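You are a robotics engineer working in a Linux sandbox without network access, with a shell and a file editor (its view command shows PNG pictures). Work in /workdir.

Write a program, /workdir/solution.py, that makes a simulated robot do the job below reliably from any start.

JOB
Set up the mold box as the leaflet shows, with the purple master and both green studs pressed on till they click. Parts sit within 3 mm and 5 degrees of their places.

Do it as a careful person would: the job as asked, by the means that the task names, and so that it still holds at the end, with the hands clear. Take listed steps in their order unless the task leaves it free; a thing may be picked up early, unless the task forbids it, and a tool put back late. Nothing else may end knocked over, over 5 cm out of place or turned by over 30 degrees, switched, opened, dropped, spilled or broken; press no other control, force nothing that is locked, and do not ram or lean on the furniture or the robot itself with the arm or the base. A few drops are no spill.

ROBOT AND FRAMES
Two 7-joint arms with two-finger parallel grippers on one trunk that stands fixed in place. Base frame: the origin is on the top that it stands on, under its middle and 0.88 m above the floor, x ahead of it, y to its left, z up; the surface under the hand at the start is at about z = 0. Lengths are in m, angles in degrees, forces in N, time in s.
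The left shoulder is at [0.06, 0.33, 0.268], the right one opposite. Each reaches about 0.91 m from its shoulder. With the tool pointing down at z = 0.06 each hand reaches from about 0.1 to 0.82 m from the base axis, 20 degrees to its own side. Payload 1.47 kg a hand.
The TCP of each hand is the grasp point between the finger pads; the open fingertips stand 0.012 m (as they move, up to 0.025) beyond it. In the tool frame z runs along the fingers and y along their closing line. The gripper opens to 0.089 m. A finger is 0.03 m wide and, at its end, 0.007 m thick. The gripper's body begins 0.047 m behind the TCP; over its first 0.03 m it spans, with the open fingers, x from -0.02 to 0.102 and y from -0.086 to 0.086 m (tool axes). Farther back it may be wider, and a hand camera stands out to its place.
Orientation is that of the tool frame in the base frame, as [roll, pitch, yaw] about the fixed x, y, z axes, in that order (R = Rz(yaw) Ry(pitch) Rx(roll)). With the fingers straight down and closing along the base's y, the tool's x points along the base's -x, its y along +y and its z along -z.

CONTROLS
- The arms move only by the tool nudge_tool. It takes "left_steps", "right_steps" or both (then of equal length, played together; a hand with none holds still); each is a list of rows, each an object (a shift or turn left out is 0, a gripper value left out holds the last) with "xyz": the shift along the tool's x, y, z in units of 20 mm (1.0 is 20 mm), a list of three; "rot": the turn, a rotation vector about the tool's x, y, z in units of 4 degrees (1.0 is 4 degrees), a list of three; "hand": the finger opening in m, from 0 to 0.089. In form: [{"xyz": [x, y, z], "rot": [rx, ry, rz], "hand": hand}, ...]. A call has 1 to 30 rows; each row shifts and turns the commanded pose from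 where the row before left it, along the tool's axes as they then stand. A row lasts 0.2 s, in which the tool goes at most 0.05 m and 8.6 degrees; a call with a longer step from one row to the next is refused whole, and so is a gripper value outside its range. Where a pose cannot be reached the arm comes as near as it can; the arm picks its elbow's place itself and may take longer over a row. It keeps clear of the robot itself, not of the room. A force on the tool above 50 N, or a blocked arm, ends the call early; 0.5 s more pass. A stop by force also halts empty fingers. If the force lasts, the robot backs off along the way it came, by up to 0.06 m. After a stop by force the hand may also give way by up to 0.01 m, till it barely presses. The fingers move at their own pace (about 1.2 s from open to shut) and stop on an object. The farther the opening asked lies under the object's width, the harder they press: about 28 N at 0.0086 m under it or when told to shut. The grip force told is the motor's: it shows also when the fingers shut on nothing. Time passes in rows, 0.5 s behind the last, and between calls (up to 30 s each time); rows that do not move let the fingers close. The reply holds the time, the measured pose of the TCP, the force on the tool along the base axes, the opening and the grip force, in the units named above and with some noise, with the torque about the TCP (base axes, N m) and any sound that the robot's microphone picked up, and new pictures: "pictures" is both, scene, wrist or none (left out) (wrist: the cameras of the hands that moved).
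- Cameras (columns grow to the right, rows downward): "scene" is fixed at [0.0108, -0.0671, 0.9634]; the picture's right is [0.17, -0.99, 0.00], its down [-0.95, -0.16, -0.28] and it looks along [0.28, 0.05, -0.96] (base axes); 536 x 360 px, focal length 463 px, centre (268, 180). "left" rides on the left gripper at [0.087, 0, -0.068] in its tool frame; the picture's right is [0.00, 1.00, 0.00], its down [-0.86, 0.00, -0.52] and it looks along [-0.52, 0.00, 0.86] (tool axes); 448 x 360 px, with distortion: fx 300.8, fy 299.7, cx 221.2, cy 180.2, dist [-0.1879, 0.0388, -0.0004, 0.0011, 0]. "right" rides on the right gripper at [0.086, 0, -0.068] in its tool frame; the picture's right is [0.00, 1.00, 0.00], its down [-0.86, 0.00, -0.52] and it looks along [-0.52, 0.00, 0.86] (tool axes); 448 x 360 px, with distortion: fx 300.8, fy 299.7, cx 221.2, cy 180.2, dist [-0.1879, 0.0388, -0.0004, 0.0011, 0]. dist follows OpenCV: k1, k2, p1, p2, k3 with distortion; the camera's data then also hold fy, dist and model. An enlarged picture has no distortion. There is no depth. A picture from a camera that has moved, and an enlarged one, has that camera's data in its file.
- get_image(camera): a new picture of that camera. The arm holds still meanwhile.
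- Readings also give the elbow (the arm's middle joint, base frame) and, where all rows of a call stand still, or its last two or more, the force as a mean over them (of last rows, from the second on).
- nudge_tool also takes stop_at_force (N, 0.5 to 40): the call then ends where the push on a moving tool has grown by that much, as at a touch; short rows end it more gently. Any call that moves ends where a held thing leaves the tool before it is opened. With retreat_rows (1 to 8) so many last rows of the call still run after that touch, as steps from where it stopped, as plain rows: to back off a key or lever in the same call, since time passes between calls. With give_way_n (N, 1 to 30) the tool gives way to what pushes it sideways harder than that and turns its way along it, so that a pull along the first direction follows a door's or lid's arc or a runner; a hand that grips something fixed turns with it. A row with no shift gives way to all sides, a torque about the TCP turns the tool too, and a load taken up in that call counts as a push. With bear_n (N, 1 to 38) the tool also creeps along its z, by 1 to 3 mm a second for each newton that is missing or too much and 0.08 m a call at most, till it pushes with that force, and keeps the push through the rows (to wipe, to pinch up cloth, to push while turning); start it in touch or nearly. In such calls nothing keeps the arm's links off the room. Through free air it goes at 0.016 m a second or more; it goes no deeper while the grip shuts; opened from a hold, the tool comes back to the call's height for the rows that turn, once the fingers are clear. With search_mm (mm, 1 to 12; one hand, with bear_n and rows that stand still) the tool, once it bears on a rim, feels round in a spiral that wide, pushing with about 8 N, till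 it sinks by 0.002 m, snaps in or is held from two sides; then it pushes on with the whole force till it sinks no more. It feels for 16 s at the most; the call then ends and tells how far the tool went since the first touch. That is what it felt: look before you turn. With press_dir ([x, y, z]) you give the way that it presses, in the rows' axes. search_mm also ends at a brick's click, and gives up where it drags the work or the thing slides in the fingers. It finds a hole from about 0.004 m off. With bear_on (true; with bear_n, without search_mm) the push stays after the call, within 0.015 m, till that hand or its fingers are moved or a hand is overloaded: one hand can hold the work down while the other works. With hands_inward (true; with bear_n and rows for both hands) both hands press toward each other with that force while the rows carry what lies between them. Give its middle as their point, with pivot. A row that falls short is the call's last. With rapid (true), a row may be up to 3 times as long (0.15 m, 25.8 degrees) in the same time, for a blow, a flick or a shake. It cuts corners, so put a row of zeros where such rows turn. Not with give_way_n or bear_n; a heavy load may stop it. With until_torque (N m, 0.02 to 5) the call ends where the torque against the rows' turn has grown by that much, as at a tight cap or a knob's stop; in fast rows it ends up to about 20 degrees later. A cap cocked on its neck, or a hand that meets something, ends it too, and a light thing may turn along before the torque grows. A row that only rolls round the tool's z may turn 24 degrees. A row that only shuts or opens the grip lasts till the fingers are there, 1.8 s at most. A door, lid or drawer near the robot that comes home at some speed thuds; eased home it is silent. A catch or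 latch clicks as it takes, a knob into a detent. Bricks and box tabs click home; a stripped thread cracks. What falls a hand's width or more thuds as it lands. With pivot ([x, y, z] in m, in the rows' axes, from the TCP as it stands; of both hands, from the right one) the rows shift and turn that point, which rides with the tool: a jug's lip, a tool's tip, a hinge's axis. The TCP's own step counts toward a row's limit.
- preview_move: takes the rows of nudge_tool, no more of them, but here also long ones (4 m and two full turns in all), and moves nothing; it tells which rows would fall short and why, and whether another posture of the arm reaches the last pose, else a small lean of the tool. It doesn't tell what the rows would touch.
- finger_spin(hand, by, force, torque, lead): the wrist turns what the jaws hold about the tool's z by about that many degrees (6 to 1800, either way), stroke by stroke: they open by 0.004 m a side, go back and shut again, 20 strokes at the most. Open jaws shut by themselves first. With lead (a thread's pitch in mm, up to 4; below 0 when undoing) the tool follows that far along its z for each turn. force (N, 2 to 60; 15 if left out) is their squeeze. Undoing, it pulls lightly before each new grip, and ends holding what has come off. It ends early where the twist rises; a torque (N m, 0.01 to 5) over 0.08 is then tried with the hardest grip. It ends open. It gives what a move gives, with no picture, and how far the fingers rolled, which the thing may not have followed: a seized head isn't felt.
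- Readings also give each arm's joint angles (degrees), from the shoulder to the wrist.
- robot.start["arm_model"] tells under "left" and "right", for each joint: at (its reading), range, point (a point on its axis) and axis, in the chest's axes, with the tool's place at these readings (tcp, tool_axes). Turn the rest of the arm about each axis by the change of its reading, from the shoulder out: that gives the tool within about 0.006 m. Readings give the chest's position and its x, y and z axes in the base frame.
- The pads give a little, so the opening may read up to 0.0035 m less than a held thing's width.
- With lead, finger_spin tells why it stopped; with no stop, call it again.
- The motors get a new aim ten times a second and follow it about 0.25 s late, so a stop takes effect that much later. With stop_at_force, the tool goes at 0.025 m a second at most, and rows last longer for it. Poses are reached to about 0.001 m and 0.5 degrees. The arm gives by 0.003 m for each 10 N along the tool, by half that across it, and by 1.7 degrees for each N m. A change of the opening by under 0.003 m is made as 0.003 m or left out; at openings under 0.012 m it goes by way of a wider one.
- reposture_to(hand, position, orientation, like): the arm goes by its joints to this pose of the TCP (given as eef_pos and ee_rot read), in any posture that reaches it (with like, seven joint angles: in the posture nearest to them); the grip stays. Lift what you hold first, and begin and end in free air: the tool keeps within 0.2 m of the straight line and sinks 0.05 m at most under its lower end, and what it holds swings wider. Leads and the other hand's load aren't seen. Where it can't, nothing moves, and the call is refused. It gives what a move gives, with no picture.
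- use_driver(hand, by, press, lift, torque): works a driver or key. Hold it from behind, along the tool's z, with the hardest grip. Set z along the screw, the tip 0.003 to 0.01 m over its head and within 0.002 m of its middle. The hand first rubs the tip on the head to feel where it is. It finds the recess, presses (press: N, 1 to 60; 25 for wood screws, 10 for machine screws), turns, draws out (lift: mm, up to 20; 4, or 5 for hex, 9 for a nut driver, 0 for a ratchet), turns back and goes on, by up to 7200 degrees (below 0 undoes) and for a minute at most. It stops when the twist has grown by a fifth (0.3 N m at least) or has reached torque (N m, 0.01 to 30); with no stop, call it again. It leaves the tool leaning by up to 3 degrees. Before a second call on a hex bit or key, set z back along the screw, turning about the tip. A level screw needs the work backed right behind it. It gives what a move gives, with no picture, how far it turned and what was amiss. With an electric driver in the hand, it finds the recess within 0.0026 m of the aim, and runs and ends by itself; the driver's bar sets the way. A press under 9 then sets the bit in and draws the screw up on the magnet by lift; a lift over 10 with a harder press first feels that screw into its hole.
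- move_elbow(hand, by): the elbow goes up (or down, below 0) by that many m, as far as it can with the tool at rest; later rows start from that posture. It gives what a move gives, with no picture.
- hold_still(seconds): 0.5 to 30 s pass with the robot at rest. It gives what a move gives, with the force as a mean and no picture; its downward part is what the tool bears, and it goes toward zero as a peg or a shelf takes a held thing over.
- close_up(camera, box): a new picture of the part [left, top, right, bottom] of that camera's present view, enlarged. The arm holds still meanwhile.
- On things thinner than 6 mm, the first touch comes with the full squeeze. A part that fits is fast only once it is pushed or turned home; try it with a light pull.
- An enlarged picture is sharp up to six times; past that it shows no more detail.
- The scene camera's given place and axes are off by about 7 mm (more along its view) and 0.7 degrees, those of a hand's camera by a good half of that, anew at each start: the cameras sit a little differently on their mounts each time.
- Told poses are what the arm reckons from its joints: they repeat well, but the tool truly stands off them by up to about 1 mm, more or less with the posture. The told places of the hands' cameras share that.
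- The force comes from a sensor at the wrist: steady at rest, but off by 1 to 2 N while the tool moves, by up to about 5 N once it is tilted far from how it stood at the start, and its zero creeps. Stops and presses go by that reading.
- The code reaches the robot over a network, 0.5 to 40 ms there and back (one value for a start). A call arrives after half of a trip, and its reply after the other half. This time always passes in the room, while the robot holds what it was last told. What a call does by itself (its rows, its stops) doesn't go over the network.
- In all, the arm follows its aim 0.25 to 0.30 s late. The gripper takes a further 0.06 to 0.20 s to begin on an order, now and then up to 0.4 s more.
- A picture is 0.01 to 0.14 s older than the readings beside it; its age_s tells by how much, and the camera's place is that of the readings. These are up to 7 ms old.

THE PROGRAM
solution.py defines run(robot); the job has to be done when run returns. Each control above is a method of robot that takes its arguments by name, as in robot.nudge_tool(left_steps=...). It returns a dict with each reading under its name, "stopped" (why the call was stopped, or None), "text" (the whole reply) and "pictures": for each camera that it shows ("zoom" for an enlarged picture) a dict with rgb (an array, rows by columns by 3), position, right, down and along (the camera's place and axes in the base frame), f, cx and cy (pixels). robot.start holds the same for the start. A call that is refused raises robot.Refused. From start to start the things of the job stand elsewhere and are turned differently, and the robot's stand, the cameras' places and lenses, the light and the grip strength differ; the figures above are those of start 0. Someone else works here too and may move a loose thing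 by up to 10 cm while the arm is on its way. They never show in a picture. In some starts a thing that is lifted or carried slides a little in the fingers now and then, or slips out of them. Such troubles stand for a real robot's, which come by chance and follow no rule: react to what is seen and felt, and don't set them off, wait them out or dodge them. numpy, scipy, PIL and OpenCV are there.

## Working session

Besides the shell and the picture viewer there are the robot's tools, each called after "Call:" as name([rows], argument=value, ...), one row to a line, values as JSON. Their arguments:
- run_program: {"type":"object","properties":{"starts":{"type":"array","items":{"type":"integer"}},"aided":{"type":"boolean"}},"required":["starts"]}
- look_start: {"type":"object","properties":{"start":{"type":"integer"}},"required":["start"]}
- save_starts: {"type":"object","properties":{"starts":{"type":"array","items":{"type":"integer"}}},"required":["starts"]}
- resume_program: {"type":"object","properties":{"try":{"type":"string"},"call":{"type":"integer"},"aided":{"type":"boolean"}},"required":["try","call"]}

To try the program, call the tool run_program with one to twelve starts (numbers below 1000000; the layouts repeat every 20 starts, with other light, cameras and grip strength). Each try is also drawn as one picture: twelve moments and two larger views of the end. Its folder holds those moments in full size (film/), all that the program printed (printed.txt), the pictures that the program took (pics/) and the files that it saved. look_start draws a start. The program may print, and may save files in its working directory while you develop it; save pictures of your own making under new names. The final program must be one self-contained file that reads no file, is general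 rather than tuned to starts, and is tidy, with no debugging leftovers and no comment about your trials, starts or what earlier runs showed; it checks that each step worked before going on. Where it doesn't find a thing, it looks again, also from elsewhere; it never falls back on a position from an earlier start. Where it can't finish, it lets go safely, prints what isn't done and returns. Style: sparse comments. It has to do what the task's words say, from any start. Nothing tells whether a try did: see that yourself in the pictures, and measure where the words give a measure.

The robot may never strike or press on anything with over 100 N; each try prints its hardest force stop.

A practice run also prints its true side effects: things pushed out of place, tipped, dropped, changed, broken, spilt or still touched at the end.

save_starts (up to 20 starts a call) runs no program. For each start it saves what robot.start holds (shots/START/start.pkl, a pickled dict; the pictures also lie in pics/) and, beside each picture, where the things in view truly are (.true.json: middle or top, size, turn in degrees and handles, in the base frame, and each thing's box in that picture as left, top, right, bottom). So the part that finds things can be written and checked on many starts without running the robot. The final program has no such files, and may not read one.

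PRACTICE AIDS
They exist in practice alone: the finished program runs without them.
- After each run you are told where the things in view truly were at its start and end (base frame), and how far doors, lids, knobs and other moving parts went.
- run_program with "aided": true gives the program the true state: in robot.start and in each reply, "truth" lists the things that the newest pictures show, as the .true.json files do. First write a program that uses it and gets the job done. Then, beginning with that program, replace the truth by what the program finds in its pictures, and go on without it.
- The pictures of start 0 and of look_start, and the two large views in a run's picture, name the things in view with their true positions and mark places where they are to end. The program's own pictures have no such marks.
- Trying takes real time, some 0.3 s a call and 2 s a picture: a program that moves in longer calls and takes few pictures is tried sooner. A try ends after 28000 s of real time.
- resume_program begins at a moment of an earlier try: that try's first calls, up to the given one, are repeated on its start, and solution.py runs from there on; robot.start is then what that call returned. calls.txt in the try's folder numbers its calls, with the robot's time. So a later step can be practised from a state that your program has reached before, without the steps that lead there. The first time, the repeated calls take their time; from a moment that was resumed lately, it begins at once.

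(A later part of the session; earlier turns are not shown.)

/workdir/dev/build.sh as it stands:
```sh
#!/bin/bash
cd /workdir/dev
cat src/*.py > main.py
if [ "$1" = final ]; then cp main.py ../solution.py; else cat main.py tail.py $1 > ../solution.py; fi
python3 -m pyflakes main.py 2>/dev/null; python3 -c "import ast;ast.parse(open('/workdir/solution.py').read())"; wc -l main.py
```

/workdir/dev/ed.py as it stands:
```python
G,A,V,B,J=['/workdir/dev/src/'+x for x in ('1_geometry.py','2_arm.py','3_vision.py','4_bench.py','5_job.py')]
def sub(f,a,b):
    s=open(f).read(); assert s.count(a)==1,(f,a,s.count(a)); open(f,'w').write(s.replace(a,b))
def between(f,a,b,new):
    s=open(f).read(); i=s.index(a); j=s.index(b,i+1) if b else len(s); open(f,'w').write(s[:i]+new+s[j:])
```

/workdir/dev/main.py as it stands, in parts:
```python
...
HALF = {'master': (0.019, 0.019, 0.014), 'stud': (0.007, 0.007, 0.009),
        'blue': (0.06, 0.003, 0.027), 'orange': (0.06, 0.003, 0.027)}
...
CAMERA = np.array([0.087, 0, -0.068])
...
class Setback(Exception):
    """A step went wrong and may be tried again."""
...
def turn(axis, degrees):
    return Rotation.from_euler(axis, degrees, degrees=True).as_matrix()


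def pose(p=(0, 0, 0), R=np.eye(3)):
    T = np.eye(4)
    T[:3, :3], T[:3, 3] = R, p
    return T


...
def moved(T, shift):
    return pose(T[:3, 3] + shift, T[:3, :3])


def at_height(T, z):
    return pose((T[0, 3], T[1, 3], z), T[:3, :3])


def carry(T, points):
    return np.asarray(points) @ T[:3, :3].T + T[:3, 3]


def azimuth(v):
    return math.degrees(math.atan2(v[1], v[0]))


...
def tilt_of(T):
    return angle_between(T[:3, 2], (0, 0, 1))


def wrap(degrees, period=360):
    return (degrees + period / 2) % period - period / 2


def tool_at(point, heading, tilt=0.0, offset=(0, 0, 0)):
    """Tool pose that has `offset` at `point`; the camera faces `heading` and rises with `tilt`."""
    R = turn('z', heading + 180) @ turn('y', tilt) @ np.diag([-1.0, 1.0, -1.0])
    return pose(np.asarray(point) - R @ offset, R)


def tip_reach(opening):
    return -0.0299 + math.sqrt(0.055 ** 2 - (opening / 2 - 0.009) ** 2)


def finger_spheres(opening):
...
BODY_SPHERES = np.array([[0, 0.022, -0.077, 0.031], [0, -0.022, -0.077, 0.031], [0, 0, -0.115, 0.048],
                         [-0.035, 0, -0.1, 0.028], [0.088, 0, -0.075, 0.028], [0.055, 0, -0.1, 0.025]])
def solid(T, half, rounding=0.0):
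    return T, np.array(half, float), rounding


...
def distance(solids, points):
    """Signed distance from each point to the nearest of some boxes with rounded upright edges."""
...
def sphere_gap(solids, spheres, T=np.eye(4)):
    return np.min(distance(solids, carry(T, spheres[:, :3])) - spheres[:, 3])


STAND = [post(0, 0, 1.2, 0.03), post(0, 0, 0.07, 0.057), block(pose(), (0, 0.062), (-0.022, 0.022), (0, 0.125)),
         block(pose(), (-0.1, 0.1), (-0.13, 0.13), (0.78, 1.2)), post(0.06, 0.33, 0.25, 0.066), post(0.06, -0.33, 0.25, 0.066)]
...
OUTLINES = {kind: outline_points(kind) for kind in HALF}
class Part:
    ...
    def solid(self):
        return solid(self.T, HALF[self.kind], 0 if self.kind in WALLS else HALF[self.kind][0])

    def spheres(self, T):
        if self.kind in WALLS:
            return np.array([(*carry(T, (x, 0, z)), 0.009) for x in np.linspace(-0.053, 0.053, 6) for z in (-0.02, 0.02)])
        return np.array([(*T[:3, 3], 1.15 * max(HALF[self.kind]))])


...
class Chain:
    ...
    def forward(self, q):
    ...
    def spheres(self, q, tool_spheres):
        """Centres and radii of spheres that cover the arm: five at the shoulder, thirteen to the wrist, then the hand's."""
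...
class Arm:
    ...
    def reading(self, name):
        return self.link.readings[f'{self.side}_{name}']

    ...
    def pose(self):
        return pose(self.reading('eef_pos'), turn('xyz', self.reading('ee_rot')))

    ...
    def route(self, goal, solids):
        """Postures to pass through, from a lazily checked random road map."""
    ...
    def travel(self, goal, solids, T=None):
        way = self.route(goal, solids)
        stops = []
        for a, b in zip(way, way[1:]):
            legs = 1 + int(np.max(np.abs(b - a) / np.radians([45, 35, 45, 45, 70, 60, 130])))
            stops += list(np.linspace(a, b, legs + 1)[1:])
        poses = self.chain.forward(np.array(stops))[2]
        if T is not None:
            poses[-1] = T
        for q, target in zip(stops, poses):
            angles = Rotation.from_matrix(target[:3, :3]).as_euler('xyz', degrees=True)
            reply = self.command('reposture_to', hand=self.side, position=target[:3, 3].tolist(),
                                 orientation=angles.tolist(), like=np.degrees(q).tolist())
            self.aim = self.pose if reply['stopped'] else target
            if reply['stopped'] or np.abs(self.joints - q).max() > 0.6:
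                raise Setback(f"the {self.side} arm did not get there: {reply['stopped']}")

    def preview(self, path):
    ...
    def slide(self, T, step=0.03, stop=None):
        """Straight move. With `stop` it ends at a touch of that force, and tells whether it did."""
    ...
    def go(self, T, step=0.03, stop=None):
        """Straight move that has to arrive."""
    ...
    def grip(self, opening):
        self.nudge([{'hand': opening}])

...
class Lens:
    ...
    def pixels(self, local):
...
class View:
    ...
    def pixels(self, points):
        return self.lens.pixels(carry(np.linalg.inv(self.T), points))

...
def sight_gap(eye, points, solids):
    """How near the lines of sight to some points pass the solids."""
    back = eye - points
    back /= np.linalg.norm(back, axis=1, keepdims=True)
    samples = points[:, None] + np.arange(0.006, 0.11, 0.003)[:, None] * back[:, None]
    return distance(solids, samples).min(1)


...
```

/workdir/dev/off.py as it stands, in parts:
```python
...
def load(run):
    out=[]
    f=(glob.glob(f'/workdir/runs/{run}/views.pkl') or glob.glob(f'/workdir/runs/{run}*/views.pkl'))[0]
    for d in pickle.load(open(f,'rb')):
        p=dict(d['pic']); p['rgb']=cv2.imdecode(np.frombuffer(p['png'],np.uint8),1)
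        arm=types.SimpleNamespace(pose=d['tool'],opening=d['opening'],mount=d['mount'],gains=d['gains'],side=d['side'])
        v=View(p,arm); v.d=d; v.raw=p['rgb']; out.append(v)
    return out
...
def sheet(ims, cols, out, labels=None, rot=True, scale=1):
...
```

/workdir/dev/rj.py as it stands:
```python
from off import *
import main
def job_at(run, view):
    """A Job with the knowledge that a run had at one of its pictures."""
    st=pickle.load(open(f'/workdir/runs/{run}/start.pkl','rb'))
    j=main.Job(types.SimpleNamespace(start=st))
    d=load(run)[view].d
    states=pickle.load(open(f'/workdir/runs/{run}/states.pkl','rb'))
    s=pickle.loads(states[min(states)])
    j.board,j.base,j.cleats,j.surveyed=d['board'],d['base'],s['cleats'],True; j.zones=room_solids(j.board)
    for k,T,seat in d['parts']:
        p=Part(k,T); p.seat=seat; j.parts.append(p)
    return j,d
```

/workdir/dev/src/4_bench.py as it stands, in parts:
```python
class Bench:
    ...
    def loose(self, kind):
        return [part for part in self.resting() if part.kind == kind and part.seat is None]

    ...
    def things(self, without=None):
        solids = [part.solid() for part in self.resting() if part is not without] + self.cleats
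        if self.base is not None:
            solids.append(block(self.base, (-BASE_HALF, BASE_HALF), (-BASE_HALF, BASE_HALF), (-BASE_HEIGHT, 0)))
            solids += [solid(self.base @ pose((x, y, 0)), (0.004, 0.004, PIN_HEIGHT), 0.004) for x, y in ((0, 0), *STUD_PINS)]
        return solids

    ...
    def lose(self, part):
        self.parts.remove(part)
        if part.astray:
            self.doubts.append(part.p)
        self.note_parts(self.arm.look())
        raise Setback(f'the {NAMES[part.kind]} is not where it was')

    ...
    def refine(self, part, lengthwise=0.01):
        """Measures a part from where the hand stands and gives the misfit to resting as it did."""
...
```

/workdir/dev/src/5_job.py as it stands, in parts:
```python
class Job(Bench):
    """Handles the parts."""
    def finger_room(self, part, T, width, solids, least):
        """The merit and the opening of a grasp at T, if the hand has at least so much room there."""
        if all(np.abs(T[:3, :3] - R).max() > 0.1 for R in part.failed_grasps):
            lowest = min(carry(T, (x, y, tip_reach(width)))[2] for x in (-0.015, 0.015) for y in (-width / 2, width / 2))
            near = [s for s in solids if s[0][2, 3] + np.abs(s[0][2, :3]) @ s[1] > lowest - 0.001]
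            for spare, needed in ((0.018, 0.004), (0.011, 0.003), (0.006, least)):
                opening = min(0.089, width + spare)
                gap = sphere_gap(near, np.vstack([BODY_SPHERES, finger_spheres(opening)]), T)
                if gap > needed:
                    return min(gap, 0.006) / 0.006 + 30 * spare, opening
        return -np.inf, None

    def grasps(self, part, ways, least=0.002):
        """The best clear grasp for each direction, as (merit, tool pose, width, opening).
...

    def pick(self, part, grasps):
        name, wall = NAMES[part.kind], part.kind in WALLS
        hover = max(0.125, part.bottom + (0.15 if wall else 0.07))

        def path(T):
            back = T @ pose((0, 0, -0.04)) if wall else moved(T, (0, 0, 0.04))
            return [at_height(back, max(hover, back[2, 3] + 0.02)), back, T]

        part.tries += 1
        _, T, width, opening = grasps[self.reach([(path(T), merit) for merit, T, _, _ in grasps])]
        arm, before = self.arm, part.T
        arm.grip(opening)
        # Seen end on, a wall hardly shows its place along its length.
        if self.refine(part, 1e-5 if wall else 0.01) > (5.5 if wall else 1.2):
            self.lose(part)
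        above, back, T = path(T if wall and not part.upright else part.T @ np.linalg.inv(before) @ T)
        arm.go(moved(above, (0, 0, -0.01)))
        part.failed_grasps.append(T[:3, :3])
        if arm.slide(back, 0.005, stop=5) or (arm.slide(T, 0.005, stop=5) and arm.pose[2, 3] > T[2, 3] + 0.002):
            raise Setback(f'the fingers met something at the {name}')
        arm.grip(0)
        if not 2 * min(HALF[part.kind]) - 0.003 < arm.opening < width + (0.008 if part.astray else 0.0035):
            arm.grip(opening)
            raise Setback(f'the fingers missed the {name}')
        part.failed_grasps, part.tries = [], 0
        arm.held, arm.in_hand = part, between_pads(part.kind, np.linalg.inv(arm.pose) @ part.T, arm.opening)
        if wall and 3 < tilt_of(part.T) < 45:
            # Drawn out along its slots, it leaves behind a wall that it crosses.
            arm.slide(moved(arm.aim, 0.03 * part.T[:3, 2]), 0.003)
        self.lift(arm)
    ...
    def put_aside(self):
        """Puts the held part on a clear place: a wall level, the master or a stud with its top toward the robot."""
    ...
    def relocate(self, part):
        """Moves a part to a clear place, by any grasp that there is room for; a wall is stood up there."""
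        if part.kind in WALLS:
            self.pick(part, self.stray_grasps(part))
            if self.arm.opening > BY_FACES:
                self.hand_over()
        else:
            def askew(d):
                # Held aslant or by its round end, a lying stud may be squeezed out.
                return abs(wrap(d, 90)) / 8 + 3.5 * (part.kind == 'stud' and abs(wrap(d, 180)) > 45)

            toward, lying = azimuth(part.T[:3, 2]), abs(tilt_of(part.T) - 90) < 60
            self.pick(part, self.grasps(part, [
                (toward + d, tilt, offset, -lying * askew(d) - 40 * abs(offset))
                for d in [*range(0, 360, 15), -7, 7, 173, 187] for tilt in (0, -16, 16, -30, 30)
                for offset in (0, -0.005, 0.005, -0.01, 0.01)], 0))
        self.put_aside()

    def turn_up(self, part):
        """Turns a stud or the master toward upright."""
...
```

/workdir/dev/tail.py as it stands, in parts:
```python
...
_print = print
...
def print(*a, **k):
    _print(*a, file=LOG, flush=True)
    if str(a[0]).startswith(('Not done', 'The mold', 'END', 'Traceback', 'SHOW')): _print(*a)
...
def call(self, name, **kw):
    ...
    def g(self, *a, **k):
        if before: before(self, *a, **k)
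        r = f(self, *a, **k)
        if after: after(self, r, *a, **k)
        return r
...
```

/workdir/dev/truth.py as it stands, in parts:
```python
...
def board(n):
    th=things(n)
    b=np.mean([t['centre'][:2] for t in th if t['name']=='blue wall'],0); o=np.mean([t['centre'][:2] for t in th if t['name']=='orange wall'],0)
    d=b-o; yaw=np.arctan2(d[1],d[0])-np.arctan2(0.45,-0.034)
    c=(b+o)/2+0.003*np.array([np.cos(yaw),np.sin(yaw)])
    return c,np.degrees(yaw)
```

View /workdir/v/a.png

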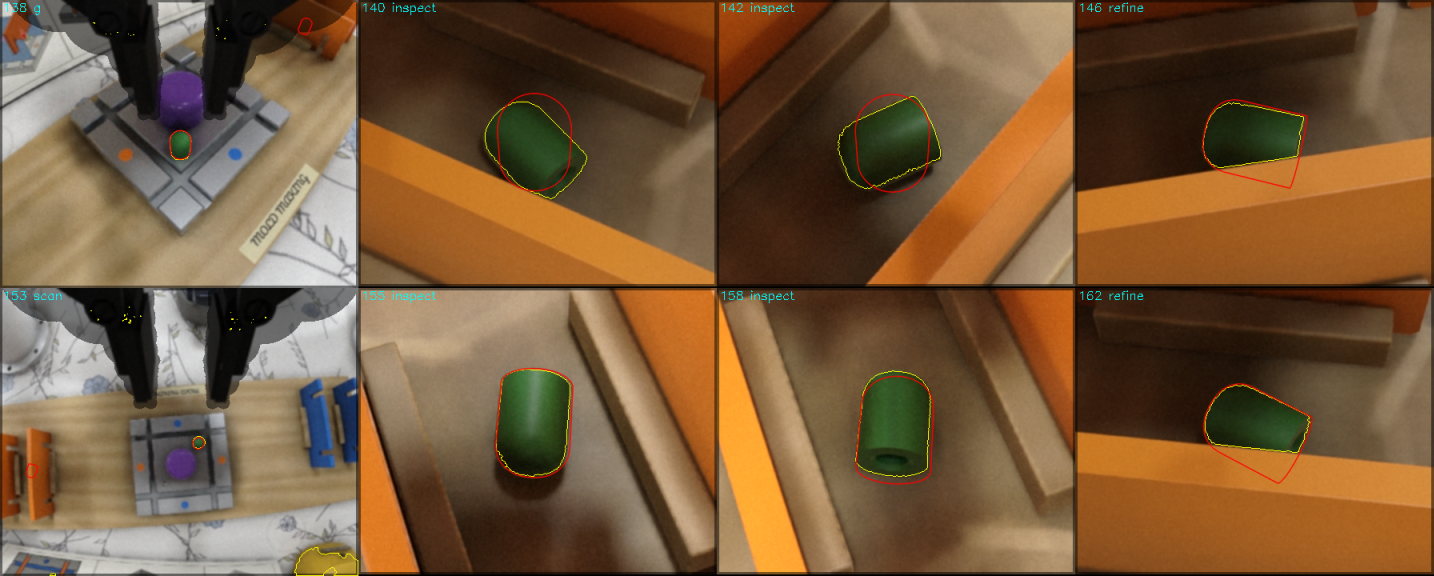

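```bash
cd /workdir/dev; cat > t20.py <<'E'
from rj import *
import time
vs=load('032_start112'); i=next(i for i,v in enumerate(vs) if v.d['call']==146)
j,d=job_at('032_start112',i)
for p in j.parts: print(p.kind,p.p,round(azimuth(p.T[:3,0]),1))
print('board',j.board[:2,3],azimuth(j.board[:3,0]))
part=j.loose('stud')[0]
for h in (86,90,95,101):
  for off in (-0.004,-0.002,0,0.002,0.004):
    w=np.ptp(carry(part.T,OUTLINES['stud'])@turn('z',h)[:,1])
    T=tool_at(part.p+(0,0,-0.0045),h,0,(off,0,tip_reach(w)))
    S=np.vstack([BODY_SPHERES,finger_spheres(w+0.006)])
    print(h,off,'cleats %.1f walls %.1f'%(1000*sphere_gap(j.cleats,S,T),1000*sphere_gap([p.solid() for p in j.parts if p.kind=='orange'],S,T)),end=' | ')
  print()
ims=[]
for v in vs:
    if v.d['call'] in (140,142,146,155,158,162):
        im=np.clip(v.rgb,0,255).astype(np.uint8).copy()
        for T,half,_ in j.cleats+[p.solid() for p in j.parts if p.kind=='orange']:
            c=np.array(list(itertools.product((-1,1),repeat=3)))*half; c[:,2]=np.maximum(c[:,2],0.009-T[2,3]); P=v.pixels(carry(T,c))
            if np.abs(P).max()<5000:
              for a in range(8):
                for b in (1,2,4):
                    if not a&b: cv2.line(im,tuple(P[a].astype(int).tolist()),tuple(P[a|b].astype(int).tolist()),(0,255,255),1)
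        ims.append(im)
sheet(ims,3,'../v/a.png')
E
python3 t20.py
```

```text
master [ 0.2686 -0.0436  0.041 ] -175.4
stud [ 0.2814 -0.2667  0.016 ] 70.1
orange [ 0.2839 -0.2374  0.036 ] 4.4
orange [ 0.2893 -0.2976  0.036 ] 4.4
stud [ 0.2417 -0.0207  0.036 ] -175.4
blue [0.2141 0.2082 0.036 ] -175.1
blue [0.2186 0.1486 0.036 ] 4.9
board [ 0.2548 -0.0444] 4.5
86 -0.004 cleats -2.0 walls -0.6 | 86 -0.002 cleats -0.0 walls 1.3 | 86 0 cleats 1.9 walls 3.3 | 86 0.002 cleats 2.3 walls 3.7 | 86 0.004 cleats 0.3 walls 1.7 | 
90 -0.004 cleats -0.9 walls 1.1 | 90 -0.002 cleats 1.1 walls 3.1 | 90 0 cleats 3.1 walls 5.1 | 90 0.002 cleats 3.5 walls 5.4 | 90 0.004 cleats 1.5 walls 3.4 | 
95 -0.004 cleats 0.4 walls 2.8 | 95 -0.002 cleats 2.4 walls 4.8 | 95 0 cleats 4.4 walls 6.8 | 95 0.002 cleats 4.7 walls 7.1 | 95 0.004 cleats 2.7 walls 5.1 | 
101 -0.004 cleats -1.5 walls 0.1 | 101 -0.002 cleats 0.4 walls 2.1 | 101 0 cleats 2.4 walls 4.1 | 101 0.002 cleats 2.8 walls 4.4 | 101 0.004 cleats 0.8 walls 2.4 | 
```

View /workdir/v/a.png

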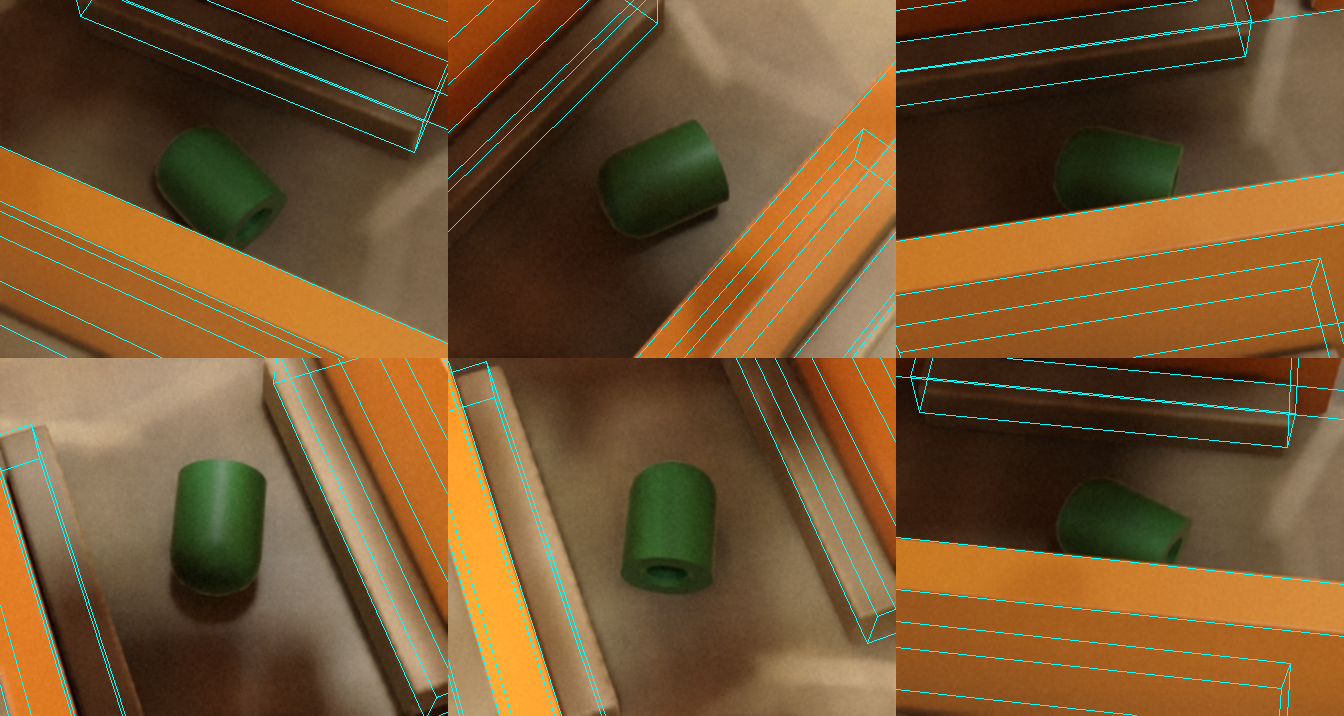

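```bash
cd /workdir/dev; cat > x_tmp.py <<'E'

def run(robot):
    first = pickle.load(open('/workdir/runs/032_start112/start.pkl', 'rb'))
    robot.start = {**first, **robot.start, 'pictures': first['pictures']}
    j = Job(robot); a = j.arms[1]; a.gains = np.ones(3)
    top = a.aim
    def probe(T, label):
        a.slide(at_height(T, 0.06), 0.005)
        r0 = robot.hold_still(seconds=0.5)
        hit = a.slide(at_height(T, 0.034), 0.002, stop=5)
        p = a.pose[:3, 3]
        a.slide(moved(a.aim, (0, 0, -0.002)), 0.002) if hit else 0
        r = robot.hold_still(seconds=0.5)
        F, M = np.subtract(r['right_force'], r0['right_force']), np.subtract(r['right_moment'], r0['right_moment'])
        _print(label, hit, p, 'F', F, 'M', M, 'lever xy', np.round(np.array([-M[1], M[0]]) / max(F[2], 0.1), 4))
        if label == 'same': robot.get_image(camera='right')
        a.slide(at_height(a.aim, 0.06), 0.005)
    probe(top, 'same')
    probe(moved(top, (-0.002, 0, 0)), 'x-2')
    probe(moved(top, (-0.001, -0.002, 0)), 'y-2')
    probe(pose(top[:3, 3] + (-0.001, -0.001, 0), turn('z', 9) @ top[:3, :3]), 'square')
    a.grip(0.034)
    probe(a.aim, 'wider')
E
./build.sh x_tmp.py
```

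```text
1689 main.py
```

Call:
resume_program(try="032_start112", call=148)

```text
start 112: the program ran to its end; ended at 264 s after 29 calls; force stops 0; side effects: none; picture: runs/033_start112/film.png
truly, at the start (base frame, m): grooved base middle [0.269, -0.043, 0.022], turned -85.0 degrees; blue wall middle [0.213, 0.208, 0.036], turned 5.0 degrees; orange wall middle [0.284, -0.238, 0.036], turned 5.0 degrees; blue wall middle [0.218, 0.148, 0.036], turned 5.0 degrees; orange wall middle [0.289, -0.297, 0.036], turned 5.0 degrees; paperweight master middle [0.182, -0.241, 0.023], turned 43.0 degrees; locating stud middle [0.276, 0.079, 0.016], turned 78.0 degrees; locating stud middle [0.281, -0.268, 0.016], turned -19.0 degrees; mold box leaflet middle [0.504, -0.115, 0.133], turned -92.0 degrees; ultraviolet lamp middle [0.418, -0.47, 0.048], turned -90.0 degrees; paint shaker rubber cup middle [0.453, 0.18, 0.082], slid to -0.0 (shut 0.0, open 0.004); ultraviolet lamp start button middle [0.368, -0.535, 0.1], slid to -0.0 (shut 0.0, open 0.003); paint shaker cord middle [0.627, 0.117, 0.062]; ultraviolet lamp tray middle [0.375, -0.47, 0.019], slid to 0.0 (shut 0.0, open 0.13); paint shaker middle [0.453, 0.18, 0.035], turned -90.0 degrees; mold making board middle [0.254, -0.045, 0.01], turned -85.0 degrees
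truly, at the end (base frame, m): grooved base middle [0.269, -0.043, 0.022], turned -85.0 degrees; blue wall middle [0.213, 0.208, 0.036], turned 5.0 degrees; orange wall middle [0.284, -0.238, 0.036], turned 5.0 degrees; blue wall middle [0.218, 0.148, 0.036], turned 5.0 degrees; orange wall middle [0.289, -0.297, 0.036], turned 5.0 degrees; paperweight master middle [0.269, -0.043, 0.041], turned 73.0 degrees; locating stud middle [0.241, -0.02, 0.036], turned 86.0 degrees; locating stud middle [0.282, -0.267, 0.016], turned 71.0 degrees; ultraviolet lamp tray middle [0.375, -0.47, 0.019], slid to 0.0 (shut 0.0, open 0.13); mold making board middle [0.254, -0.045, 0.01], turned -85.0 degrees; ultraviolet lamp middle [0.418, -0.47, 0.048], turned -90.0 degrees; mold box leaflet middle [0.504, -0.115, 0.133], turned -92.0 degrees; ultraviolet lamp start button middle [0.368, -0.535, 0.1], slid to -0.0 (shut 0.0, open 0.003)
truly, parts that move: paint shaker rubber cup slides from 0 (shut) to 4 (open) mm: -0 at the start, -0 to -0 on the way, -0 at the end; ultraviolet lamp start button slides from 0 (shut) to 3 (open) mm: -0 at the start, -0 to -0 on the way, -0 at the end; ultraviolet lamp tray slides from 0 (shut) to 130 (open) mm: 0 at the start, 0 to 0 on the way, 0 at the end
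same True [ 0.2826 -0.2663  0.0449] F [-1.8 -1.   6.3] M [0.06 0.17 0.03] lever xy [-0.027   0.0095]
x-2 True [ 0.2805 -0.2668  0.0449] F [-0.5 -4.3  6. ] M [0.   0.09 0.06] lever xy [-0.015  0.   ]
y-2 False [ 0.2813 -0.2684  0.0343] F [-0.2  0.  -0.2] M [ 0.01 -0.03  0.01] lever xy [0.3 0.1]
square False [ 0.2814 -0.2673  0.0342] F [ 0.3 -0.2  0.3] M [0.04 0.   0.01] lever xy [-0.      0.1333]
wider False [ 0.2812 -0.2672  0.0338] F [0.1 0.1 0.2] M [-0.02  0.01  0.01] lever xy [-0.05 -0.1 ]
```

```bash
cd /workdir/dev; cat > x_tmp.py <<'E'

def run(robot):
    first = pickle.load(open('/workdir/runs/032_start112/start.pkl', 'rb'))
    robot.start = {**first, **robot.start, 'pictures': first['pictures']}
    j = Job(robot); a = j.arms[1]; a.gains = np.ones(3)
    T = pose((0.2815, -0.2675, 0.0365), turn('z', 9) @ a.aim[:3, :3])
    a.grip(0.032)
    a.slide(at_height(T, 0.076)); a.slide(T, 0.005, stop=5)
    a.grip(0); out = [a.opening]
    for i in range(3):
        out.append(robot.hold_still(seconds=3)['right_grip_width'])
    a.slide(at_height(T, 0.115), 0.012); out.append(a.opening); robot.get_image(camera='right')
    for i in range(5):
        out.append(robot.hold_still(seconds=3)['right_grip_width'])
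    robot.get_image(camera='right')
    for i in range(6):
        p = a.pose
        q = moved(p, (0, 0.1 * (-1) ** i, 0)); q[:3, :3] = turn('z', 60 * (-1) ** i) @ q[:3, :3]
        r = j.link.call('reposture_to', hand='right', position=q[:3, 3].tolist(), orientation=Rotation.from_matrix(q[:3, :3]).as_euler('xyz', degrees=True).tolist())
        out.append((a.opening, r['stopped'] and r['stopped'][:40]))
    robot.get_image(camera='right')
    _print(out)
E
./build.sh x_tmp.py
```

```text
1689 main.py
```

Call:
resume_program(try="032_start112", call=148)

```text
start 112: the program ran to its end; ended at 271 s after 22 calls; force stops 0; side effects: mb key1 is still touched; picture: runs/034_start112/film.png
truly, at the start (base frame, m): grooved base middle [0.269, -0.043, 0.022], turned -85.0 degrees; blue wall middle [0.213, 0.208, 0.036], turned 5.0 degrees; orange wall middle [0.284, -0.238, 0.036], turned 5.0 degrees; blue wall middle [0.218, 0.148, 0.036], turned 5.0 degrees; orange wall middle [0.289, -0.297, 0.036], turned 5.0 degrees; paperweight master middle [0.182, -0.241, 0.023], turned 43.0 degrees; locating stud middle [0.276, 0.079, 0.016], turned 78.0 degrees; locating stud middle [0.281, -0.268, 0.016], turned -19.0 degrees; mold box leaflet middle [0.504, -0.115, 0.133], turned -92.0 degrees; ultraviolet lamp middle [0.418, -0.47, 0.048], turned -90.0 degrees; paint shaker rubber cup middle [0.453, 0.18, 0.082], slid to -0.0 (shut 0.0, open 0.004); ultraviolet lamp start button middle [0.368, -0.535, 0.1], slid to -0.0 (shut 0.0, open 0.003); paint shaker cord middle [0.627, 0.117, 0.062]; ultraviolet lamp tray middle [0.375, -0.47, 0.019], slid to 0.0 (shut 0.0, open 0.13); paint shaker middle [0.453, 0.18, 0.035], turned -90.0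 degrees; mold making board middle [0.254, -0.045, 0.01], turned -85.0 degrees
truly, at the end (base frame, m): grooved base middle [0.269, -0.043, 0.022], turned -85.0 degrees; blue wall middle [0.213, 0.208, 0.036], turned 5.0 degrees; orange wall middle [0.284, -0.238, 0.036], turned 5.0 degrees; blue wall middle [0.218, 0.148, 0.036], turned 5.0 degrees; orange wall middle [0.289, -0.297, 0.036], turned 5.0 degrees; paperweight master middle [0.269, -0.043, 0.041], turned 73.0 degrees; locating stud middle [0.241, -0.02, 0.036], turned 86.0 degrees; locating stud middle [0.283, -0.267, 0.097], turned 108.0 degrees; ultraviolet lamp tray middle [0.375, -0.47, 0.019], slid to 0.0 (shut 0.0, open 0.13); mold making board middle [0.254, -0.045, 0.01], turned -85.0 degrees; ultraviolet lamp middle [0.418, -0.47, 0.048], turned -90.0 degrees; mold box leaflet middle [0.504, -0.115, 0.133], turned -92.0 degrees; resin stirrer head middle [0.396, 0.4, 0.299], slid to 0.0 (shut 0.0, open 0.11); resin pendant middle [0.233, -0.67, 0.004], turned -180.0 degrees
truly, parts that move: paint shaker rubber cup slides from 0 (shut) to 4 (open) mm: -0 at the start, -0 to -0 on the way, -0 at the end; ultraviolet lamp start button slides from 0 (shut) to 3 (open) mm: -0 at the start, -0 to -0 on the way, -0 at the end; ultraviolet lamp tray slides from 0 (shut) to 130 (open) mm: 0 at the start, 0 to 0 on the way, 0 at the end; resin stirrer head slides from 0 (shut) to 110 (open) mm: 0 at the start, 0 to 0 on the way, 0 at the end
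[0.0201, 0.0201, 0.0201, 0.0201, 0.0201, 0.0201, 0.0201, 0.0201, 0.0201, 0.0201, (0.0201, None), (0.0201, None), (0.0198, None), (0.0198, None), (0.0198, None), (0.0182, None)]
```

```bash
cd /workdir/dev; cat > x_tmp.py <<'E'

def run(robot):
    first = pickle.load(open('/workdir/runs/032_start112/start.pkl', 'rb'))
    robot.start = {**first, **robot.start, 'pictures': first['pictures']}
    j = Job(robot); a = j.arms[1]; a.gains = np.ones(3)
    T = pose((0.2815, -0.2675, 0.0365), turn('z', 9) @ a.aim[:3, :3])
    a.grip(0.032)
    a.slide(at_height(T, 0.076)); a.slide(T, 0.005, stop=5)
    a.grip(0); out = [a.opening]
    a.slide(at_height(T, 0.115), 0.012); out.append(a.opening)
    for step in (0.01, 0.01, 0.01, 0.03, 0.03, 0.03, 0.03):
      for i in range(2):
        q = moved(a.aim, (0, 0.1 * (-1) ** i, 0)); q[:3, :3] = turn('z', 60 * (-1) ** i) @ q[:3, :3]
        a.slide(q, step); out.append(a.opening)
    _print(out); out = []
    for i in range(12):
        q = moved(a.pose, (0, 0.1 * (-1) ** i, 0)); q[:3, :3] = turn('z', 60 * (-1) ** i) @ q[:3, :3]
        t = j.link.readings['clock']
        r = j.link.call('reposture_to', hand='right', position=q[:3, 3].tolist(), orientation=Rotation.from_matrix(q[:3, :3]).as_euler('xyz', degrees=True).tolist())
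        out.append((a.opening, a.reading('gripper_force'), round(r['clock'] - t, 1), r['stopped'] and r['stopped'][:40]))
    _print(out)
E
./build.sh x_tmp.py
```

```text
1689 main.py
```

Call:
resume_program(try="032_start112", call=148)

```text
start 112: the program ran to its end; ended at 283 s after 31 calls; force stops 0; side effects: mb key1 is still touched; picture: runs/035_start112/film.png
truly, at the start (base frame, m): grooved base middle [0.269, -0.043, 0.022], turned -85.0 degrees; blue wall middle [0.213, 0.208, 0.036], turned 5.0 degrees; orange wall middle [0.284, -0.238, 0.036], turned 5.0 degrees; blue wall middle [0.218, 0.148, 0.036], turned 5.0 degrees; orange wall middle [0.289, -0.297, 0.036], turned 5.0 degrees; paperweight master middle [0.182, -0.241, 0.023], turned 43.0 degrees; locating stud middle [0.276, 0.079, 0.016], turned 78.0 degrees; locating stud middle [0.281, -0.268, 0.016], turned -19.0 degrees; mold box leaflet middle [0.504, -0.115, 0.133], turned -92.0 degrees; ultraviolet lamp middle [0.418, -0.47, 0.048], turned -90.0 degrees; paint shaker rubber cup middle [0.453, 0.18, 0.082], slid to -0.0 (shut 0.0, open 0.004); ultraviolet lamp start button middle [0.368, -0.535, 0.1], slid to -0.0 (shut 0.0, open 0.003); paint shaker cord middle [0.627, 0.117, 0.062]; ultraviolet lamp tray middle [0.375, -0.47, 0.019], slid to 0.0 (shut 0.0, open 0.13); paint shaker middle [0.453, 0.18, 0.035], turned -90.0 degrees; mold making board middle [0.254, -0.045, 0.01], turned -85.0 degrees
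truly, at the end (base frame, m): grooved base middle [0.269, -0.043, 0.022], turned -85.0 degrees; blue wall middle [0.213, 0.208, 0.036], turned 5.0 degrees; orange wall middle [0.284, -0.238, 0.036], turned 5.0 degrees; blue wall middle [0.218, 0.148, 0.036], turned 5.0 degrees; orange wall middle [0.289, -0.297, 0.036], turned 5.0 degrees; paperweight master middle [0.269, -0.043, 0.041], turned 73.0 degrees; locating stud middle [0.241, -0.02, 0.036], turned 86.0 degrees; locating stud middle [0.288, -0.27, 0.099], turned 107.0 degrees; ultraviolet lamp tray middle [0.375, -0.47, 0.019], slid to 0.0 (shut 0.0, open 0.13); ultraviolet lamp middle [0.418, -0.47, 0.048], turned -90.0 degrees; mold making board middle [0.254, -0.045, 0.01], turned -85.0 degrees; mold box leaflet middle [0.504, -0.115, 0.133], turned -92.0 degrees; resin stirrer head middle [0.396, 0.4, 0.299], slid to 0.0 (shut 0.0, open 0.11); resin pendant middle [0.233, -0.67, 0.004], turned -180.0 degrees
truly, parts that move: paint shaker rubber cup slides from 0 (shut) to 4 (open) mm: -0 at the start, -0 to -0 on the way, -0 at the end; ultraviolet lamp start button slides from 0 (shut) to 3 (open) mm: -0 at the start, -0 to -0 on the way, -0 at the end; ultraviolet lamp tray slides from 0 (shut) to 130 (open) mm: 0 at the start, 0 to 0 on the way, 0 at the end; resin stirrer head slides from 0 (shut) to 110 (open) mm: 0 at the start, 0 to 0 on the way, 0 at the end
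[0.0201, 0.0201, 0.0201, 0.0201, 0.0201, 0.0201, 0.0201, 0.0201, 0.0201, 0.0201, 0.0201, 0.0201, 0.0201, 0.0201, 0.0201, 0.0201]
[(0.0201, 27.4, 1.5, None), (0.0201, 27.4, 1.4, None), (0.0201, 28.4, 1.4, None), (0.0198, 27.6, 1.4, None), (0.0198, 28.0, 1.4, None), (0.0198, 28.4, 1.5, None), (0.0198, 27.4, 1.5, None), (0.0198, 27.7, 1.4, None), (0.0198, 28.0, 1.5, None), (0.0198, 27.8, 1.4, None), (0.0182, 27.5, 1.5, None), (0.0182, 27.8, 1.4, None)]
```

```bash
cd /workdir/dev; cat > e3.py <<'E'
from ed import *
sub(J, '''return min(gap, 0.006) / 0.006 + 30 * spare, opening''', '''return np.interp(gap, (0, 0.003, 0.006), (-2, 0.5, 1)) + 30 * spare, opening''')
between(J, '''            def askew(d):''', '''        self.put_aside()

    def turn_up''', '''            def askew(d):
                # Held aslant or by its round end, a lying stud may be squeezed out.
                return abs(wrap(d, 90)) / 8 + 3.5 * (part.kind == 'stud' and abs(wrap(d, 180)) > 45)

            toward, lying = azimuth(part.T[:3, 2]), abs(tilt_of(part.T) - 90) < 60
            square = azimuth(self.board[:3, 0]) - toward + np.arange(0, 360, 90)
            self.pick(part, self.grasps(part, [
                (toward + d, tilt, offset, -lying * askew(d) - 40 * abs(offset))
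                for d in [*range(0, 360, 15), -7, 7, 173, 187, *square] for tilt in (0, -16, 16, -30, 30)
                for offset in (0, -0.0025, 0.0025, -0.006, 0.006, -0.01, 0.01)], 0))
''')
between(J, '''        # Seen end on, a wall hardly''', '''        arm.grip(0)
        if not 2 * min''', '''        hidden = sight_gap(carry(arm.pose, CAMERA), part.p[None], self.things(part))[0] < 0.003
        # Seen end on, a wall hardly shows its place along its length.
        if not hidden and self.refine(part, 1e-5 if wall else 0.01) > (5.5 if wall else 1.2):
            self.lose(part)
        above, back, T = path(T if wall and not part.upright else part.T @ np.linalg.inv(before) @ T)
        arm.go(moved(above, (0, 0, -0.01)))
        part.failed_grasps.append(T[:3, :3])
        if arm.slide(back, 0.005, stop=5) or not self.straddle(T, (0,) if wall else (0, 0.002, -0.002)):
            raise Setback(f'the fingers met something at the {name}')
''')
sub(J, '''    def pick(self, part, grasps):''', '''    def straddle(self, T, shifts):
        """Brings the open fingers to T; where a fingertip lands on something, it tries a little to the side."""
        arm = self.arm
        for shift in shifts:
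            goal = T @ pose((shift, 0, 0))
            if shift:
                arm.slide(at_height(goal, arm.aim[2, 3] + 0.004), 0.003, stop=5)
            if not arm.slide(goal, 0.005, stop=5) or arm.pose[2, 3] < goal[2, 3] + 0.002:
                return True
        return False

    def pick(self, part, grasps):''')
between(A, '''        way = self.route(goal, solids)''', '''            angles = Rotation''', '''        way = self.route(goal, solids)
        # A move by the joints shakes a stud that is not held by its sides.
        shaky = self.held is not None and self.held.kind == 'stud' and self.opening > 2 * HALF['stud'][0] + 0.001
        stops = []
        for a, b in zip(way, way[1:]):
            legs = 1 + int((3 if shaky else 1) * np.max(np.abs(b - a) / np.radians([45, 35, 45, 45, 70, 60, 130])))
            stops += list(np.linspace(a, b, legs + 1)[1:])
        poses = self.chain.forward(np.array(stops))[2]
        if T is not None:
            poses[-1] = T
        for q, target in zip(stops, poses):
            if shaky:
                self.slide(target, 0.02)
                if np.abs(self.joints - q).max() < 0.35 and np.abs(self.pose - target).max() < 0.02:
                    continue
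''')
E
python3 e3.py; ./build.sh; cat > t19.py <<'E'
from rj import *
import time
def show(run,call):
    vs=load(run); j,d=job_at(run,max(i for i,v in enumerate(vs) if v.d['call']<=call))
    part=min(j.loose('stud'),key=lambda p:np.linalg.norm(p.p[:2]-d['tool'][:2,3])); toward=azimuth(part.T[:3,2]); t=time.time()
    def pick(part,grasps):
        print(run,'t %.1f'%(time.time()-t))
        for m,T,w,o in sorted(grasps,key=lambda g:-g[0])[:3]:
            print('   %.1f'%m,'d %.0f tilt %.0f'%(wrap(azimuth(T[:3,0])+180-toward),180-tilt_of(T)),'w %.4f o %.3f'%(w,o),T[:3,3]-part.p)
    j.pick=pick; j.put_aside=lambda:0; j.relocate(part)
for a in (('032_start112',146),('031_start104',208),('031_start105',145),('031_start106',148),('030_start44',75)): show(*a)
E
python3 t19.py; grep -B6 -A3 "missed the" ../runs/032_start104/log.txt ../runs/032_start107/log.txt -h | cut -c1-330; grep -h REFUSED ../runs/032_start104/log.txt | cut -c1-330
```

```text
1708 main.py
032_start112 t 2.0
   -5.3 d -66 tilt 0 w 0.0205 o 0.039 [0.     0.     0.0206]
   -5.8 d -75 tilt 0 w 0.0199 o 0.026 [0.     0.     0.0206]
   -6.8 d -60 tilt 0 w 0.0208 o 0.027 [0.     0.     0.0206]
031_start104 t 1.5
   1.5 d 0 tilt 0 w 0.0140 o 0.032 [0.     0.     0.0206]
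   0.7 d -7 tilt 0 w 0.0155 o 0.033 [0.     0.     0.0206]
   0.7 d 7 tilt 0 w 0.0155 o 0.033 [0.     0.     0.0206]
031_start105 t 1.9
   -2.6 d -30 tilt 0 w 0.0193 o 0.037 [ 0.0032 -0.0095  0.0206]
   -2.6 d 150 tilt 0 w 0.0193 o 0.037 [ 0.0032 -0.0095  0.0206]
   -2.9 d -15 tilt 0 w 0.0171 o 0.023 [ 0.0055 -0.0084  0.0236]
031_start106 t 1.9
   -1.7 d -165 tilt 0 w 0.0171 o 0.023 [-0.0095  0.0031  0.0206]
   -2.2 d -0 tilt 16 w 0.0140 o 0.020 [-0.0078  0.0051  0.0232]
   -2.5 d -150 tilt 0 w 0.0193 o 0.037 [-0.006   0.0003  0.0206]
030_start44 t 1.8
   -2.9 d 0 tilt 16 w 0.0140 o 0.020 [0.0106 0.0069 0.0232]
   -2.9 d -180 tilt 16 w 0.0140 o 0.020 [0.0106 0.0069 0.0232]
   -2.9 d -180 tilt 30 w 0.0140 o 0.020 [0.0032 0.0021 0.0252]
  base True [ 0.1447 -0.1001  0.027 ] -99.2 0.05 [4] no truth
  base True [ 0.1843 -0.1011  0.0269] -102.3 0.05 [4] no truth
    shade 1.01
    shade 1.00
  inspect 0.36 right master [0.1262 0.0464 0.0198] tilt 21 az -179 | no truth
  refine 0.16 n48 master [0.1253 0.0459 0.0198] tilt 21 az -179 | no truth
Setback: the fingers missed the master
    shade 0.97
    shade 0.99
  inspect 0.38 left master [0.0867 0.1152 0.014 ] tilt 0 az 98 | no truth
--
survey board [ 0.285 -0.013] 0.0 base [ 0.3004 -0.0105  0.027 ] [('master', 'ruth'), ('stud', 'ruth'), ('orange', 'ruth'), ('orange', 'ruth'), ('stud', 'ruth'), ('blue', 'ruth'), ('blue', 'ruth')]
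STEP #54 advance ['master'] t=88 cpu=3
    shade 1.00
    shade 0.98
  inspect 0.16 left master [ 0.2237 -0.1556  0.023 ] tilt 0 az -121 | no truth
  refine 0.08 n48 master [ 0.2233 -0.1558  0.023 ] tilt 0 az -121 | no truth
Setback: the fingers missed the master
    shade 1.01
    shade 0.99
  inspect 0.51 right master [ 0.2491 -0.1079  0.023 ] tilt 0 az -93 | no truth
      #4 REFUSED reposture_to was refused: it found no way there; nothing moved {'hand': 'right', 'position': [0.218, -0.06, 0.362], 'orientation': [180.0, -24.0, -0.0], 'like': [48.758, -42.91, 18.429, 134.376, -9.221, 76.224, 65.012]} from [37.4, -59.3, 15.8, 136.9, -4.6, 73.2, 108.9] [0.2425, -0.1136, 0.4289]
      #7 REFUSED reposture_to was refused: it found no way there; nothing moved {'hand': 'right', 'position': [0.27, -0.112, 0.362], 'orientation': [180.0, -24.0, 90.0], 'like': [-27.865, -59.522, 28.785, 134.291, 49.419, 102.788, -92.287]} from [-3.7, -59.7, 24.5, 134.8, 20.6, 97.3, -7.8] [0.2308, -0.1706, 0.3565]
      #9 REFUSED reposture_to was refused: it found no way there; nothing moved {'hand': 'right', 'position': [0.258, -0.06, 0.366], 'orientation': [180.0, -14.0, 180.0], 'like': [-6.688, -27.25, 39.305, 111.721, 23.822, 102.174, -149.911]} from [-1.6, -42.1, 30.2, 123.4, 20.7, 98.9, -76.8] [0.2464, -0.116, 0.3624]
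      #10 REFUSED reposture_to was refused: it found no way there; nothing moved {'hand': 'right', 'position': [0.256, -0.075, 0.369], 'orientation': [165.249, 6.901, 4.595], 'like': [10.519, -20.859, 35.912, 108.454, 4.876, 103.33, 38.069]} from [-1.6, -42.1, 30.2, 123.4, 20.7, 98.9, -76.8] [0.2464, -0.116, 0.3624]
      #11 REFUSED reposture_to was refused: it found no way there; nothing moved {'hand': 'right', 'position': [0.282, -0.06, 0.366], 'orientation': [180.0, -14.0, -0.0], 'like': [15.288, -38.252, 29.638, 125.972, 8.889, 77.677, 39.954]} from [-1.6, -42.1, 30.2, 123.4, 20.7, 98.9, -76.8] [0.2464, -0.116, 0.3624]
      #12 REFUSED reposture_to was refused: it found no way there; nothing moved {'hand': 'right', 'position': [0.27, -0.048, 0.366], 'orientation': [180.0, -14.0, 90.0], 'like': [-4.984, -43.12, 33.262, 125.356, 35.049, 87.328, -68.42]} from [-1.6, -42.1, 30.2, 123.4, 20.7, 98.9, -76.8] [0.2464, -0.116, 0.3624]
      #13 REFUSED reposture_to was refused: it found no way there; nothing moved {'hand': 'right', 'position': [0.259, -0.097, 0.375], 'orientation': [171.7, 3.525, 4.434], 'like': [-2.728, -34.743, 37.218, 114.932, 14.207, 100.5, 25.164]} from [-1.6, -42.1, 30.2, 123.4, 20.7, 98.9, -76.8] [0.2464, -0.116, 0.3624]
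```

```bash
cd /workdir/dev; cat > t21.py <<'E'
from rj import *
import re,ast
for f in sorted(glob.glob('/workdir/runs/03[012]*/log.txt')+glob.glob('/workdir/runs/02[39]*/log.txt')):
    L=[l for l in open(f) if 'REFUSED' in l]
    if not L: continue
    st=pickle.load(open(f.replace('log.txt','start.pkl'),'rb')); j=Job(types.SimpleNamespace(start=st))
    for l in L:
        if "{'hand'" not in l: print(l[:150]); continue
        d=ast.literal_eval(l[l.index('{'):l.index('}')+1]); q0=np.radians(ast.literal_eval(l[l.index('} from')+7:].split('] ')[0]+']'))
        a=j.arms[d['hand']=='right']; q=np.linspace(q0,np.radians(d['like']),9)
        C,r=a.chain.spheres(q,BODY_SPHERES)
        g=np.array([(distance([s],C[:,4:])-r[4:]).min(1) for s in STAND])
        print(f[14:26],l.split()[0],d['hand'][0],np.round(d['position'],2),np.round(d['like']).astype(int).tolist(),'post %.0f/%.0f head %.0f/%.0f'%(1000*g[0].min(),1000*g[0,-1],1000*g[3].min(),1000*g[3,-1]),'top %.2f'%C[-1,:,2].max(), l[l.index('refused:')+9:][:22])
E
python3 t21.py
```

```text
029_start43/ #85 l [0.23 0.32 0.13] [-34, -83, 40, 177, 40, 85, 58] post 18/24 head 172/291 top 0.43 it found no way there;
029_start43/ #87 l [0.23 0.32 0.13] [-35, -83, 41, 177, 40, 85, 42] post 17/22 head 219/292 top 0.43 it found no way there;
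030_start43/ #84 l [0.23 0.32 0.13] [-35, -83, 41, 177, 41, 86, 72] post 19/19 head 175/293 top 0.43 it found no way there;
030_start43/ #86 l [0.23 0.32 0.13] [-33, -82, 39, 177, 39, 84, -166] post 29/29 head 217/287 top 0.43 it found no way there;
031_start101 #96 l [0.26 0.12 0.13] [20, -44, 85, 173, -52, 39, 146] post 25/37 head 195/264 top 0.51 it found no way there;
031_start103 #85 l [0.23 0.32 0.13] [-35, -82, 41, 177, 40, 85, 12] post 14/22 head 219/289 top 0.43 it found no way there;
031_start104 #4 r [ 0.22 -0.06  0.36] [49, -43, 18, 134, -9, 76, 65] post 43/43 head 98/140 top 0.60 it found no way there;
031_start105 #169 l [0.28 0.11 0.13] [13, -52, 89, 173, -50, 30, 143] post 32/37 head 222/282 top 0.49 it found no way there;
032_start104 #4 r [ 0.22 -0.06  0.36] [49, -43, 18, 134, -9, 76, 65] post 43/43 head 98/140 top 0.60 it found no way there;
032_start104 #7 r [ 0.27 -0.11  0.36] [-28, -60, 29, 134, 49, 103, -92] post 52/52 head 135/146 top 0.61 it found no way there;
032_start104 #9 r [ 0.26 -0.06  0.37] [-7, -27, 39, 112, 24, 102, -150] post 95/97 head 114/114 top 0.64 it found no way there;
032_start104 #10 r [ 0.26 -0.08  0.37] [11, -21, 36, 108, 5, 103, 38] post 87/87 head 104/104 top 0.64 it found no way there;
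032_start104 #11 r [ 0.28 -0.06  0.37] [15, -38, 30, 126, 9, 78, 40] post 71/71 head 127/147 top 0.61 it found no way there;
032_start104 #12 r [ 0.27 -0.05  0.37] [-5, -43, 33, 125, 35, 87, -68] post 90/90 head 127/131 top 0.61 it found no way there;
032_start104 #13 r [ 0.26 -0.1   0.38] [-3, -35, 37, 115, 14, 100, 25] post 77/77 head 116/116 top 0.63 it found no way there;
032_start105 #170 l [0.27 0.11 0.13] [13, -46, 86, 172, -58, 35, 149] post 28/36 head 227/260 top 0.51 it found no way there;
032_start112 #65 l [ 0.18 -0.24  0.12] [58, 30, 24, 97, -14, 57, -138] post 36/36 head 109/188 top 0.53 it found no way there;
```

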